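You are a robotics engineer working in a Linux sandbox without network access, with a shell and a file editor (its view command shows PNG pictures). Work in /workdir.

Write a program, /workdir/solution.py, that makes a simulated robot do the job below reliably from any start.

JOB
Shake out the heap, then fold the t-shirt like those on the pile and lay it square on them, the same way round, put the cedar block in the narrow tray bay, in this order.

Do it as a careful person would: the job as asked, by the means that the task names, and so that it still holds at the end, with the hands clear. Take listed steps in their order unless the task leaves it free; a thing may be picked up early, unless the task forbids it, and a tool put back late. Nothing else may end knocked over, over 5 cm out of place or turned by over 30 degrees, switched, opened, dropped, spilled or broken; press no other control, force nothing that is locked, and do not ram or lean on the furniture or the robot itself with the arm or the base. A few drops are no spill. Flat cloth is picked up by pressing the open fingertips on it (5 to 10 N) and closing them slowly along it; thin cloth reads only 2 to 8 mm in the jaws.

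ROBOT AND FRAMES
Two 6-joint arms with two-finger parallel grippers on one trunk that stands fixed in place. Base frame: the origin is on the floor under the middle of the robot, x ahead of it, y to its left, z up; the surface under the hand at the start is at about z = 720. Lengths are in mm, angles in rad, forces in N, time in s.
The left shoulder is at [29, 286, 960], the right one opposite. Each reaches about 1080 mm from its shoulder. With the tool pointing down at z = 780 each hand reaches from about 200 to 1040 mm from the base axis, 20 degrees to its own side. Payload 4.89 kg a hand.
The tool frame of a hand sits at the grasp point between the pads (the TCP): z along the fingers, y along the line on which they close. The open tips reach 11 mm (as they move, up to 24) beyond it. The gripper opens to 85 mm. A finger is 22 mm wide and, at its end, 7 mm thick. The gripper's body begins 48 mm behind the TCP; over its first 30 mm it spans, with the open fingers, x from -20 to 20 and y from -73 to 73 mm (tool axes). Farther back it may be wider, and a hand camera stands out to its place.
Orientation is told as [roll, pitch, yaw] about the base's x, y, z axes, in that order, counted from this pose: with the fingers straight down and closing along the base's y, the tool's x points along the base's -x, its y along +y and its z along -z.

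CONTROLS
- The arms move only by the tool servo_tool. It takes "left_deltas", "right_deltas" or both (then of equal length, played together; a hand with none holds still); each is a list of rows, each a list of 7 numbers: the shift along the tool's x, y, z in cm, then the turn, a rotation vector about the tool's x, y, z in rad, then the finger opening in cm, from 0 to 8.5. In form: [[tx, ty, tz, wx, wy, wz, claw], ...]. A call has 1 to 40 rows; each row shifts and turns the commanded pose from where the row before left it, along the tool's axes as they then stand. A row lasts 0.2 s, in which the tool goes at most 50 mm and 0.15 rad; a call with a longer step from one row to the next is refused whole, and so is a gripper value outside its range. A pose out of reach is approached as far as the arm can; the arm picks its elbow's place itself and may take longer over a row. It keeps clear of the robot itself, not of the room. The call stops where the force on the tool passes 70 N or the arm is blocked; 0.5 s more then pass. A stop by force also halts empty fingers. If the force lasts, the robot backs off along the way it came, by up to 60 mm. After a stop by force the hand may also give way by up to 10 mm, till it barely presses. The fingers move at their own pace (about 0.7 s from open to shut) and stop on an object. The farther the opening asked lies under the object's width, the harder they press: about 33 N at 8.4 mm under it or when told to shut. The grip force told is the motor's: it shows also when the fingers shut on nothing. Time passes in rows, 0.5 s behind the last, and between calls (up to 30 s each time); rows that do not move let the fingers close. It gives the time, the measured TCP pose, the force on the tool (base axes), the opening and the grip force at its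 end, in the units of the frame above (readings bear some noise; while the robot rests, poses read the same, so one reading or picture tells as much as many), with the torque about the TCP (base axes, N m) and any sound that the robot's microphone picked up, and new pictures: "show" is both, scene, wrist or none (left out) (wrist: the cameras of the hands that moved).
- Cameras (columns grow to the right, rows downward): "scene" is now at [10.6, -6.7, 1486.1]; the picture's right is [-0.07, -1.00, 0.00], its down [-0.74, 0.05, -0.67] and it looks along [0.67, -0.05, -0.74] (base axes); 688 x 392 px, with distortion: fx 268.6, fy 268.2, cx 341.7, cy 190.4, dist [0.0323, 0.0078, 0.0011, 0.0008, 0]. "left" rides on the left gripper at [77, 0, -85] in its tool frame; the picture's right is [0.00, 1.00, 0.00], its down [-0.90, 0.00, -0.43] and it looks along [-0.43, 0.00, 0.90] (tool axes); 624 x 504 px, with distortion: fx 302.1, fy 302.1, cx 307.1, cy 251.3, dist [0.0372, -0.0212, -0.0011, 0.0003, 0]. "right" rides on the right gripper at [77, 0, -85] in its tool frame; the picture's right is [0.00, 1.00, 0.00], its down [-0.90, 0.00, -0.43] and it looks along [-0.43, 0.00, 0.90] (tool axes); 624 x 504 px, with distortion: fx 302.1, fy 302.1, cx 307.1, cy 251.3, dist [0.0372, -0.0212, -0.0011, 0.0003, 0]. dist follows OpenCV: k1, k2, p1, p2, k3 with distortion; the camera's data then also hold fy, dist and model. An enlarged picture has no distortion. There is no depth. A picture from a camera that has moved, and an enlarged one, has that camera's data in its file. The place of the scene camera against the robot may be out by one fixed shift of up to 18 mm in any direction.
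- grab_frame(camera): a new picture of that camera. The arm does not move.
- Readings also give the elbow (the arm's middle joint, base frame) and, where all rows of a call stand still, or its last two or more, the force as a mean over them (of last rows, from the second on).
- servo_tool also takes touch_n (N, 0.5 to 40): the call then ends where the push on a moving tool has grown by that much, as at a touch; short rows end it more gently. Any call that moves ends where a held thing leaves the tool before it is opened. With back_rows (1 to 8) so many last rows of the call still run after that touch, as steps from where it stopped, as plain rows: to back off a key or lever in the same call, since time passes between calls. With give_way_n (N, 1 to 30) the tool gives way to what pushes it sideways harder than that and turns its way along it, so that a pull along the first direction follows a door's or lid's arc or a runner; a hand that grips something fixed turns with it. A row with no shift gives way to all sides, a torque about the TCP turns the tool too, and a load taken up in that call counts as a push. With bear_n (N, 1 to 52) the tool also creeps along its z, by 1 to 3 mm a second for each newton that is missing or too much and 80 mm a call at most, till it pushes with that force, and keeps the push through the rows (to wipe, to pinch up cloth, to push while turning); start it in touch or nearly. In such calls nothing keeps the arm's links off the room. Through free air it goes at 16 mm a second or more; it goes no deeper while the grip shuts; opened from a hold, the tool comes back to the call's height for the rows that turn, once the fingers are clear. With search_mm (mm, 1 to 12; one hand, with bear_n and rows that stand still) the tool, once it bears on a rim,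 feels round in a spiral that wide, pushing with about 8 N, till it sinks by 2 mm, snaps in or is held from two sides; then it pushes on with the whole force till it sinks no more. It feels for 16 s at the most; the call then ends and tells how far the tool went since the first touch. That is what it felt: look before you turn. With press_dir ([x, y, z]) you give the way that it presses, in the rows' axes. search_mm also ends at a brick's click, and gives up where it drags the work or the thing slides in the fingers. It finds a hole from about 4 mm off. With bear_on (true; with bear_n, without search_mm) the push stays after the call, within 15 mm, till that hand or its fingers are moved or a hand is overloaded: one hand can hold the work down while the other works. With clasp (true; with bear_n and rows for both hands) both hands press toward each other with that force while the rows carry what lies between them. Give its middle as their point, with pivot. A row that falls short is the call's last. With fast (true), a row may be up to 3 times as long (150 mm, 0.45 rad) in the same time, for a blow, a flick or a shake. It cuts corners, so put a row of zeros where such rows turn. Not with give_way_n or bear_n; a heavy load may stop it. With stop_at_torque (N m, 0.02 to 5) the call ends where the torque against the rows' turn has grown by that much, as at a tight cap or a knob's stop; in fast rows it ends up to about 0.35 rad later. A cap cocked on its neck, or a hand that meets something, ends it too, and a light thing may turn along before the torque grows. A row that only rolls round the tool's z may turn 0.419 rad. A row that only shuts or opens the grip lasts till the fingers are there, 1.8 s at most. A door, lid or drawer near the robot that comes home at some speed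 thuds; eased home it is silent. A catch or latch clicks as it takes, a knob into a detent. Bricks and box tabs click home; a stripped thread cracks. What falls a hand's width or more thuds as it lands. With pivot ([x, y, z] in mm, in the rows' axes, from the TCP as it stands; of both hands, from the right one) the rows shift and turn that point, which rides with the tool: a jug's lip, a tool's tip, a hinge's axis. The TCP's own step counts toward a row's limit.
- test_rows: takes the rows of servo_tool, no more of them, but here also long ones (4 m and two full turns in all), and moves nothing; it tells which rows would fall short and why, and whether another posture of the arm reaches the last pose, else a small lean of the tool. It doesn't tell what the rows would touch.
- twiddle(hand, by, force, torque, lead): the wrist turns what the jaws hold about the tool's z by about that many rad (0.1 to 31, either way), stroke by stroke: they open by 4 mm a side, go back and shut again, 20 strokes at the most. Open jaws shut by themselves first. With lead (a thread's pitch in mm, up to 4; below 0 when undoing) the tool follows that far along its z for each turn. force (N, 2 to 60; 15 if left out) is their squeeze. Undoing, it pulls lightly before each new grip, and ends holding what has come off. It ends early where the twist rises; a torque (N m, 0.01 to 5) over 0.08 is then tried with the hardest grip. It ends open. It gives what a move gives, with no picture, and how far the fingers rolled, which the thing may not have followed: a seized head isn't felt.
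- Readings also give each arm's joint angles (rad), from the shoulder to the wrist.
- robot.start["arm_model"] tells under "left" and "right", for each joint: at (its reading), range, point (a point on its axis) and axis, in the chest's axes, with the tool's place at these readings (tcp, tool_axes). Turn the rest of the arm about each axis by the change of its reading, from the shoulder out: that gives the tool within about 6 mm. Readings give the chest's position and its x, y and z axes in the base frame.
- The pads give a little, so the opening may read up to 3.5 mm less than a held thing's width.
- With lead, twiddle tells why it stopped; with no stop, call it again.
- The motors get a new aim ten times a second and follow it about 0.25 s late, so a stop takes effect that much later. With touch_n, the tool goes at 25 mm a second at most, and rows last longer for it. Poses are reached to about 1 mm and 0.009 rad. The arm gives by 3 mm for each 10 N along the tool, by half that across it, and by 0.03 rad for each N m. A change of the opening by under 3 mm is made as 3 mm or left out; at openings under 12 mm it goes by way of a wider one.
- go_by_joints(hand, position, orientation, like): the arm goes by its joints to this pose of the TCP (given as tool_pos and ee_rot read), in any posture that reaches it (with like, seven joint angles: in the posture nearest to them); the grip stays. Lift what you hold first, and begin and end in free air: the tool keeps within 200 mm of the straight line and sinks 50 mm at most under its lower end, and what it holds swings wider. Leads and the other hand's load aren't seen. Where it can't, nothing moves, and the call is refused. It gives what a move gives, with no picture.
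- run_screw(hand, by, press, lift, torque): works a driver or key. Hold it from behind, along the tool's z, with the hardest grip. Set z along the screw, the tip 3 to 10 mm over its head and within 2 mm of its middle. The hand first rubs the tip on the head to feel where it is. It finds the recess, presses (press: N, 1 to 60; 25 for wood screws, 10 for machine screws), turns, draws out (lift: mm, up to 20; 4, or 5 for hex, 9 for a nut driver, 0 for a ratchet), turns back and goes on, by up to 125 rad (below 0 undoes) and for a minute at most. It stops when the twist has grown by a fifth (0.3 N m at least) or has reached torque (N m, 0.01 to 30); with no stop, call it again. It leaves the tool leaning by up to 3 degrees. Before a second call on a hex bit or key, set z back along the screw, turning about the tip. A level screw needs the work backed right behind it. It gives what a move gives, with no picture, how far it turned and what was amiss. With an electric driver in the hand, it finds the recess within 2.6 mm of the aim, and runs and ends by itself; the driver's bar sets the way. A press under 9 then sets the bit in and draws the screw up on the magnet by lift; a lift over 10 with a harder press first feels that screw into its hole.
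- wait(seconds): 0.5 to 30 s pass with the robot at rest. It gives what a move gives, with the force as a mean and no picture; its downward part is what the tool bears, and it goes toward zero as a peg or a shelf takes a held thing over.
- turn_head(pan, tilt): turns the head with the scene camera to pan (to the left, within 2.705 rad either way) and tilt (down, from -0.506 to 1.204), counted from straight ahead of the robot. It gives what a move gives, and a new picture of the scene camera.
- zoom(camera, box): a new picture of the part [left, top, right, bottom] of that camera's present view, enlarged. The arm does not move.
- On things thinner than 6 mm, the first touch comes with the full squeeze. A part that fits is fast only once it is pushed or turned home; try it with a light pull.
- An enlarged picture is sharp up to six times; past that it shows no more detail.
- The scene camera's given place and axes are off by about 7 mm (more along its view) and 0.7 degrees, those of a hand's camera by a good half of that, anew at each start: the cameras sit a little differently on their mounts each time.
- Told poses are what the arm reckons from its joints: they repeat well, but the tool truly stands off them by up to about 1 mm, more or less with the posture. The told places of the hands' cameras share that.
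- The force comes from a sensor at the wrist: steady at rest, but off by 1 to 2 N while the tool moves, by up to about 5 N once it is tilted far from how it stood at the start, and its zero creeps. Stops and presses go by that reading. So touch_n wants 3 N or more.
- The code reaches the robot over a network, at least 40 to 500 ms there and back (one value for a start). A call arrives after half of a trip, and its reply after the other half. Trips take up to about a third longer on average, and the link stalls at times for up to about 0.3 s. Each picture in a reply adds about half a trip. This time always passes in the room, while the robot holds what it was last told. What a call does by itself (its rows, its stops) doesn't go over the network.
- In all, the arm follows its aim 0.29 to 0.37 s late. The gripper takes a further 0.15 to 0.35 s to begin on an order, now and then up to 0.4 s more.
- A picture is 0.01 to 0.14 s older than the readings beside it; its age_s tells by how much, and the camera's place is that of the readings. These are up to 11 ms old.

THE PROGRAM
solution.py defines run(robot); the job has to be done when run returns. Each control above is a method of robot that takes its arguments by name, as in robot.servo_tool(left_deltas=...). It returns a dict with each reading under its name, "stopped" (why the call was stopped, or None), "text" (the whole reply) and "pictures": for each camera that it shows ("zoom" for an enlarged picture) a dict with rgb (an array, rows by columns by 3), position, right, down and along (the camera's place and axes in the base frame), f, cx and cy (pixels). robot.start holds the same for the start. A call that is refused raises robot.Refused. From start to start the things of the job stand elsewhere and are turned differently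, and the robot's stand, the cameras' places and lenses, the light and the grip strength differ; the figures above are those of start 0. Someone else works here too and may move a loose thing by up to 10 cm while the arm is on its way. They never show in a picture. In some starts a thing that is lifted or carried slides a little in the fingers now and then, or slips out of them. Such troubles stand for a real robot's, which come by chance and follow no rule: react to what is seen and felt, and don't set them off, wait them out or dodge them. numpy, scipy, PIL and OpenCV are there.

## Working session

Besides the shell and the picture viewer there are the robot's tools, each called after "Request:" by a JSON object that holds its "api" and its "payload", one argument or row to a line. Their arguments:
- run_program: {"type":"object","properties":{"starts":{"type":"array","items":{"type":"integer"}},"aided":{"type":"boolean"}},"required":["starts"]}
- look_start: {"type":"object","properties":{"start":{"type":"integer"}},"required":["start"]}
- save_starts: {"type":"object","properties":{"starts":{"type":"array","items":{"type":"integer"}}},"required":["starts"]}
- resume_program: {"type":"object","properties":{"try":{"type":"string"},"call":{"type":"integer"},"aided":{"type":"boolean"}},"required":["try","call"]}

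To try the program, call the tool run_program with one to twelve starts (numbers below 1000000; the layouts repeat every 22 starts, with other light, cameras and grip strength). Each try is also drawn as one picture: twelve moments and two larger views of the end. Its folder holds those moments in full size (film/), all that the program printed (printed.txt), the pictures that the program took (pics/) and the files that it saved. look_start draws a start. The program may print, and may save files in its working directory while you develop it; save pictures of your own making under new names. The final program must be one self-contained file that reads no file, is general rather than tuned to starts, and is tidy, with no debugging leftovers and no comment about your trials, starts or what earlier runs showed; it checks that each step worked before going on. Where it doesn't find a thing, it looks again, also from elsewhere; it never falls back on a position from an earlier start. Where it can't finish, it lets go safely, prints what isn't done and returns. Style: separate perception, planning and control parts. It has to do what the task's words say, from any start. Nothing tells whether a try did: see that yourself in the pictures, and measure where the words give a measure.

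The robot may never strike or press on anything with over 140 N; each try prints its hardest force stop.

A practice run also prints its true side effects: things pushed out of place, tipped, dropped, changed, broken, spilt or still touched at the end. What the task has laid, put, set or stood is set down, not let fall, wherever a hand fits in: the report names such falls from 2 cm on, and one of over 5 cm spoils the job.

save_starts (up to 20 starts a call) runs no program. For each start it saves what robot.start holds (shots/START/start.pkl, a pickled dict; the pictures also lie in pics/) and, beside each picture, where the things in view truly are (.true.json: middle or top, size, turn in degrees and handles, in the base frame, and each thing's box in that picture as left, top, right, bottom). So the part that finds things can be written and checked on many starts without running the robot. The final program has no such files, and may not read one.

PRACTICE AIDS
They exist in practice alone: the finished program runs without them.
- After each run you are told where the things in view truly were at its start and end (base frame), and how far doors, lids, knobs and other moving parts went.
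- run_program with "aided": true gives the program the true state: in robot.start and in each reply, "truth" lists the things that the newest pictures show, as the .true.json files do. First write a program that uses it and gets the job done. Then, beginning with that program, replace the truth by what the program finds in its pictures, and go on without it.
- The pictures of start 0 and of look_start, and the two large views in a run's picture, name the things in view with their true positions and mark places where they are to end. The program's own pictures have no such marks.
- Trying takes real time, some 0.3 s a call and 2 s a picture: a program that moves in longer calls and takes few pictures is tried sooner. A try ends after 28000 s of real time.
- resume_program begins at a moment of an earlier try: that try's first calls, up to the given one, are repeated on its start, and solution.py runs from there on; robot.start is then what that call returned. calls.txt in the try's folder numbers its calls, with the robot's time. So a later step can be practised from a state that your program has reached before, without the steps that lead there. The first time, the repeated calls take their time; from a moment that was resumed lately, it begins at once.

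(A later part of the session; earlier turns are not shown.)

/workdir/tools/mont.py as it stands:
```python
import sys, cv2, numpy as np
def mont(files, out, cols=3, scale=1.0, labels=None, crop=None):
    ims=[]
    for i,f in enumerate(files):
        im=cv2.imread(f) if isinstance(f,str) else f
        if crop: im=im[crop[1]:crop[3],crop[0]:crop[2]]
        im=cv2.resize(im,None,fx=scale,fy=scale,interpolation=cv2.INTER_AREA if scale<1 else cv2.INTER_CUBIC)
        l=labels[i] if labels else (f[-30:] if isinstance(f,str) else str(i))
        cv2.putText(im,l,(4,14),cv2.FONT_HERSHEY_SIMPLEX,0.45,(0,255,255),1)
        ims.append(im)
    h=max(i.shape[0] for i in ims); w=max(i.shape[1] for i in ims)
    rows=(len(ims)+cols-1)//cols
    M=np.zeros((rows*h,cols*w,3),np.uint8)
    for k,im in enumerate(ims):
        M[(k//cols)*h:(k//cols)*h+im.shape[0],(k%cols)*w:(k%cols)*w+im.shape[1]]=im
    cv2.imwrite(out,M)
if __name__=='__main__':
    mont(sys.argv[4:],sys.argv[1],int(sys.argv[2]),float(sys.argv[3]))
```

```bash
cd /workdir; P=runs/004_start2/pics; ls $P | grep png | tr '\n' ' '; python3 tools/mont.py v/a.png 3 1 $P/004_scene.png $P/005_scene.png $P/005_right.png $P/006_right.png $P/008_scene.png $P/008_right.png $P/009_scene.png $P/010_scene.png $P/011_zoom.png
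```

```text
000_left.png 000_right.png 000_scene.png 002_left.png 005_scene.png 006_left.png 006_right.png 006_scene.png 007_right.png 010_left.png 010_right.png 010_scene.png 011_scene.png 012_scene.png 013_zoom.png [ WARN:0@0.007] global loadsave.cpp:275 findDecoder imread_('runs/004_start2/pics/004_scene.png'): can't open/read file: check file path/integrity
Traceback (most recent call last):
  File "/workdir/tools/mont.py", line 18, in <module>
    mont(sys.argv[4:],sys.argv[1],int(sys.argv[2]),float(sys.argv[3]))
    ~~~~^^^^^^^^^^^^^^^^^^^^^^^^^^^^^^^^^^^^^^^^^^^^^^^^^^^^^^^^^^^^^^
  File "/workdir/tools/mont.py", line 7, in mont
    im=cv2.resize(im,None,fx=scale,fy=scale,interpolation=cv2.INTER_AREA if scale<1 else cv2.INTER_CUBIC)
cv2.error: OpenCV(4.12.0) /io/opencv/modules/imgproc/src/resize.cpp:4208: error: (-215:Assertion failed) !ssize.empty() in function 'resize'
```

View /workdir/v/a.png

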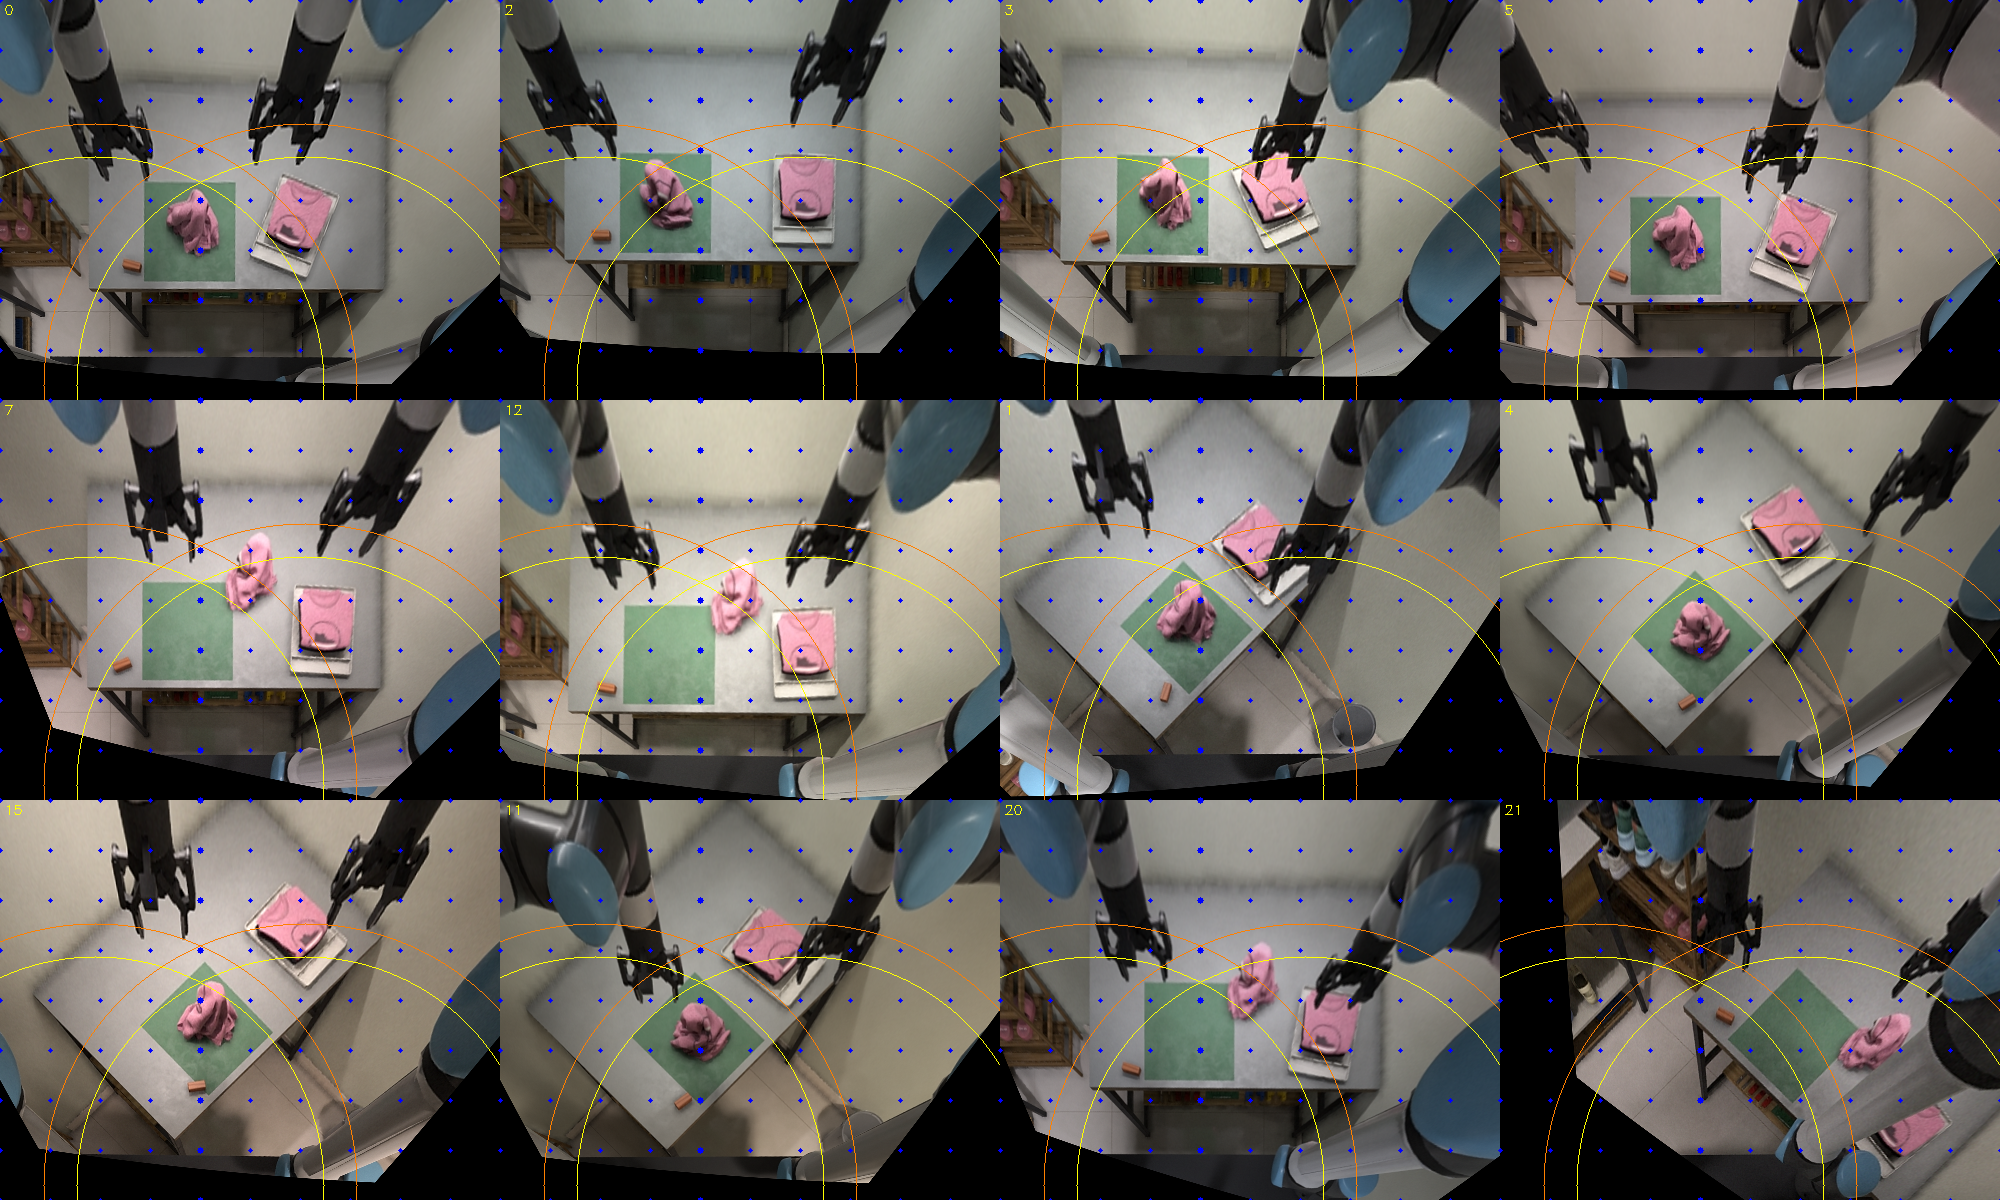

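```bash
cd /workdir; P=runs/004_start2/pics; python3 tools/mont.py v/a.png 3 0.85 $P/005_scene.png $P/006_scene.png $P/006_right.png $P/007_right.png $P/010_scene.png $P/010_right.png $P/011_scene.png $P/012_scene.png $P/013_zoom.png; cat runs/004_start2/calls.txt
```

```text
1 2.1 s servo_tool
2 3.5 s servo_tool
3 5.2 s servo_tool
4 8.0 s servo_tool
5 11.3 s servo_tool
6 13.7 s servo_tool
7 18.7 s servo_tool
8 20.0 s servo_tool
9 23.0 s servo_tool
10 24.2 s turn_head
11 24.3 s zoom
```

View /workdir/v/a.png

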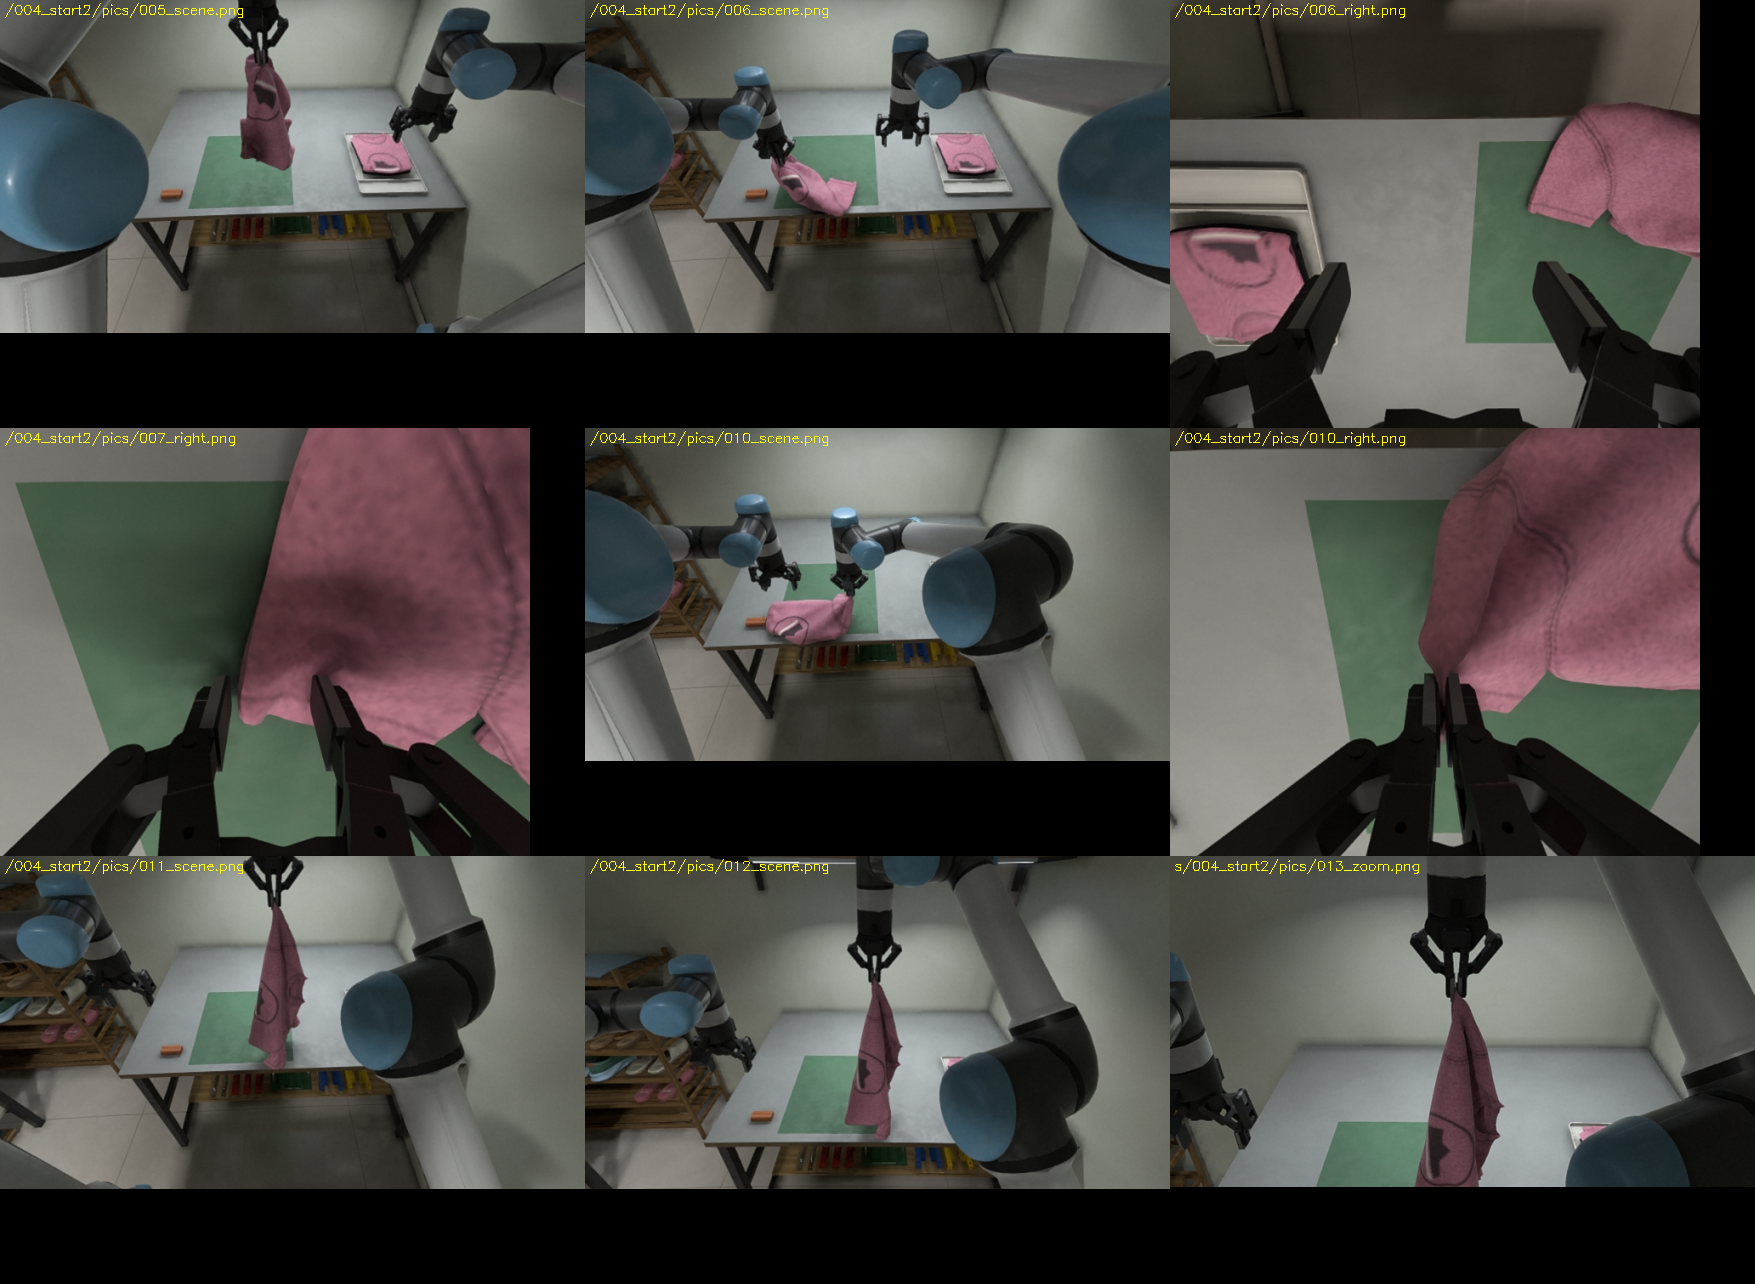

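```bash
cd /workdir; cat > dev/lib1.py <<'E'
import numpy as np, cv2, time, pickle
from scipy.spatial.transform import Rotation as Rot
R0=np.diag([-1.,1.,-1.]); TZ=720.0
SIDE={'left':1.0,'right':-1.0}; HANDS=('left','right')
def unit(v): v=np.asarray(v,float); return v/(np.linalg.norm(v)+1e-12)
def P(xy,z): return np.array([xy[0],xy[1],z],float)
def orient(yaw,lean=(0,0)):
    return Rot.from_rotvec([lean[1],-lean[0],0]).as_matrix()@Rot.from_rotvec([0,0,yaw]).as_matrix()@R0
def split(R):
    a=R[:,2]; t=np.arccos(np.clip(-a[2],-1,1)); lean=unit(a[:2])*t
    Y=Rot.from_rotvec([lean[1],-lean[0],0]).as_matrix().T@R@R0
    return np.arctan2(Y[1,0],Y[0,0]),lean
def stretch(h,p,lean):
    a=orient(0,lean)[:,2]; w=p-242*a-[60,420*SIDE[h],960]
    r=max(np.hypot(w[0],w[1]),140); th=np.arctan2(w[1],w[0])+SIDE[h]*np.arcsin(134/r)
    u=np.array([np.cos(th),np.sin(th),0]); n=np.array([-u[1],u[0],0])
    w1=w-100*unit(np.cross(a,n))
    return np.hypot(w1@u,w1[2]),th
def autolean(h,p,lean,limit=795):
    lean=np.array(lean,float); d,th=stretch(h,p,lean)
    if d<=limit: return lean
    u=unit(p[:2]-[60,420*SIDE[h]])
    for t in np.arange(0.01,1.3,0.01):
        if stretch(h,p,lean+u*t)[0]<=limit: break
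    return lean+u*t
class B:
    def __init__(s,robot):
        s.r=robot; s.last=robot.start; s.t0=time.time(); s.st={}
        s.g={h:(s.last[h+'_opening']/10 if s.last[h+'_finger_force']<3 else 0.0) for h in HANDS}
        s.g={h:min(v,8.5) for h,v in s.g.items()}
        s.sync()
    def sync(s):
        s.p={};s.R={}
        for h in HANDS:
            s.R[h]=Rot.from_euler('xyz',s.last[h+'_ee_rot']).as_matrix()@R0
            f=np.array(s.last[h+'_ft_force']); a=s.R[h][:,2]
            s.p[h]=np.array(s.last[h+'_tool_pos'],float)-(0.3*(f@a)*a if abs(f@a)>3 else 0)
    def state(s,h):
        y,l=split(s.R[h]); return dict(p=s.p[h].copy(),yaw=y,lean=l,g=s.g[h])
    def go(s,*legs,step=45,fast=False,tag='',**kw):
        """legs: dicts hand->dict(p,yaw,lean,g), optional n, step"""
        hands=[h for h in HANDS if any(h in l for l in legs)]
        cur={h:s.state(h) for h in hands}; last={h:(s.p[h],s.R[h]) for h in hands}
        rows={h:[] for h in hands}; mr=0.44 if fast else 0.145
        for leg in legs:
            new={h:{**cur[h],**{k:(np.array(v,float) if k in('p','lean') else v) for k,v in leg.get(h,{}).items()}} for h in hands}
            st=leg.get('step',step); n=max(leg.get('n',1),*[int(np.ceil(np.linalg.norm(new[h]['p']-cur[h]['p'])/st-1e-6)) for h in hands])
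            while True:
                out={};ok=True;end={}
                for h in hands:
                    p,R=last[h];out[h]=[]
                    for k in range(1,n+1):
                        m={q:cur[h][q]+(new[h][q]-cur[h][q])*k/n for q in('p','yaw','lean')}
                        Q=orient(m['yaw'],autolean(h,m['p'],m['lean']))
                        w=Rot.from_matrix(R.T@Q).as_rotvec(); d=R.T@(m['p']-p)
                        nw=np.linalg.norm(w)
                        if nw>mr:
                            if n<60 and k>1 or n==1: ok=False
                            w=w*mr/nw; Q=R@Rot.from_rotvec(w).as_matrix()
                        out[h].append([float(v) for v in(*(d/10),*w,new[h]['g'])]); p,R=m['p'],Q
                    end[h]=(p,R)
                if ok: break
                n+=1
            for h in hands: rows[h]+=out[h]
            last=end;cur=new
        n=len(rows[hands[0]])
        for i in range(0,n,40):
            k=dict(kw)
            if fast:k['fast']=True
            if i+40<n: k.pop('show',None)
            s.last=s.r.servo_tool(**{h+'_deltas':rows[h][i:i+40] for h in hands},**k)
            if s.last['stopped']: break
        for h in hands: s.g[h]=cur[h]['g']
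        s.sync(); s.log(tag+' n=%d'%n)
        if not s.last['stopped'] and 'bear_n' not in kw:
            for h in hands:
                e=np.linalg.norm(s.p[h]-cur[h]['p'])
                if e>6: print('    SHORT',h,round(e),[l for l in s.last['text'].split('\n') if ': [' not in l or 'row' in l])
        return s.last
    def log(s,t=''):
        l=s.last
        print(t,'t=%.1f'%l['time'],'r%.0f'%(time.time()-s.t0),l['stopped'] or '',*['%s %s F%s o%.1f g%.0f'%(h[0].upper(),np.round(l[h+'_tool_pos']).astype(int).tolist(),l[h+'_ft_force'],l[h+'_opening'],l[h+'_finger_force']) for h in HANDS])
    def truth(s,name='pink t-shirt'):
        for t in s.last.get('truth',[]):
            if t['name']==name: return t
    def tt(s):
        t=s.truth()
        if t: print('   TRUTH',np.array(t['own_corners']).astype(int).tolist(),'neck',t['neck'],'open',t['lies_open'],'top',t['top_z'])
        return t
    def pinch(s,T,op=4.0,force=6,**kw):
        s.go({h:dict(p=P(p,max(800,s.p[h][2]) if 0 else 800),yaw=y,lean=(0,0),g=op) for h,(p,y) in T.items()},{**{h:dict(p=P(p,744)) for h,(p,y) in T.items()},'n':2},tag='down',**kw)
        s.go(*[{h:dict(g=g) for h in T} for g in [op,op*.66,op*.33,0]],bear_n=force,tag='pinch')
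def variant(robot):
    import glob
    return int(abs(robot.start['left_tool_pos'][0]*10+robot.start['left_tool_pos'][1]*10))
E
cat dev/lib1.py > solution.py; cat >> solution.py <<'E'
def run(robot):
    print('wall',int(time.time())%10000)
    b=B(robot); v=variant(robot)%3; print('variant',v)
    t=b.tt(); c=np.array(t['centre']); cx,cy=c[:2]
    b.go(dict(left=dict(p=P(c,900),g=4.0),right=dict(p=[550,-350,1050])),dict(left=dict(p=P(c,805))),dict(left=dict(g=0)))
    b.go(dict(left=dict(p=P(c,1100))),dict(left=dict(p=[cx,cy-100,1080])),dict(left=dict(p=[cx,cy+200,900]),right=dict(p=[cx,cy-200,950])),show='scene')
    t=b.tt()
    oc=np.array(t['own_corners']); k=2+np.argmin(oc[2:,1]); q=oc[k]+[0,12,0]
    b.pinch({'right':(q,0)})
    b.go(dict(left=dict(g=8.5)),dict(left=dict(p=[550,420,1000]),right=dict(p=[cx,cy+50,1150])),dict(right=dict(p=[cx,cy+150,1300])),dict(right=dict(p=[cx,cy+150,1240])),dict(right=dict(p=[cx,cy-250,900])),show='scene')
    robot.zoom(camera='scene',box=[230,120,460,250])
    t=b.tt(); oc=np.array(t['own_corners'])
    if v<2:
        q=oc[5-k]+[0,-12,0]; sep=470
        b.pinch({'left':(q,0)})
    else:
        k=np.argmax(oc[:2,1]); q=oc[k]+[0,-12,0]
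        b.pinch({'left':(q,0)})
        b.go(dict(right=dict(g=8.5)),dict(right=dict(p=[550,-420,1000]),left=dict(p=[cx,cy-50,1150])),dict(left=dict(p=[cx,cy-150,1300])),dict(left=dict(p=[cx,cy-150,1240])),dict(left=dict(p=[cx,cy+250,800])),show='scene')
        robot.zoom(camera='scene',box=[230,120,460,250])
        t=b.tt(); oc=np.array(t['own_corners'])
        q=oc[1-k]; q=q+unit(np.array(t['centre'])-q)*[12,12,0]; sep=260
        b.pinch({'right':(q,0)})
    y0=cy+40
    def both(x,z,lean=0,n=1,**k): return dict(left=dict(p=[x,y0+sep/2,z],lean=(lean,0),**k),right=dict(p=[x,y0-sep/2,z],lean=(lean,0),**k),n=n)
    b.go(both(cx-50,1250,0.3))
    b.go(dict(left=dict(p=b.p['left']+[0,40,0]),right=dict(p=b.p['right']-[0,40,0])),step=5,touch_n=3,show='scene',tag='stretch')
    b.tt(); sep=np.linalg.norm(b.p['left']-b.p['right'])-10; print('sep',sep)
    robot.zoom(camera='scene',box=[170,0,520,200])
    x0=cx-190
    if v==0:
        b.go(both(x0+380,1200,0.6),both(x0+380,1130,0.6),both(x0+100,800,0.4),both(x0,752,0.3),tag='lay')
    else:
        b.go(both(x0,1200,0.3),both(x0,1200,0.3,n=2))
        b.go(both(x0+290,1150,0.7),both(x0+290,1050,0.7),both(x0+150,850,0.5),both(x0+50,770,0.4),both(x0,752,0.3),step=149,fast=True,tag='fling')
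    b.go(dict(left=dict(g=4),right=dict(g=4)),both(x0-30,850),dict(left=dict(p=[cx+80,y0,1100],lean=(-0.0,0),g=8.5),right=dict(p=[500,-450,1000])),show='both')
    b.tt()
    b.go(dict(left=dict(p=[500,480,1000])),show='scene')
    robot.zoom(camera='scene',box=[230,120,460,250])
    b.tt()
    print('wall',int(time.time())%10000)
E
```

```text
(no output)
```

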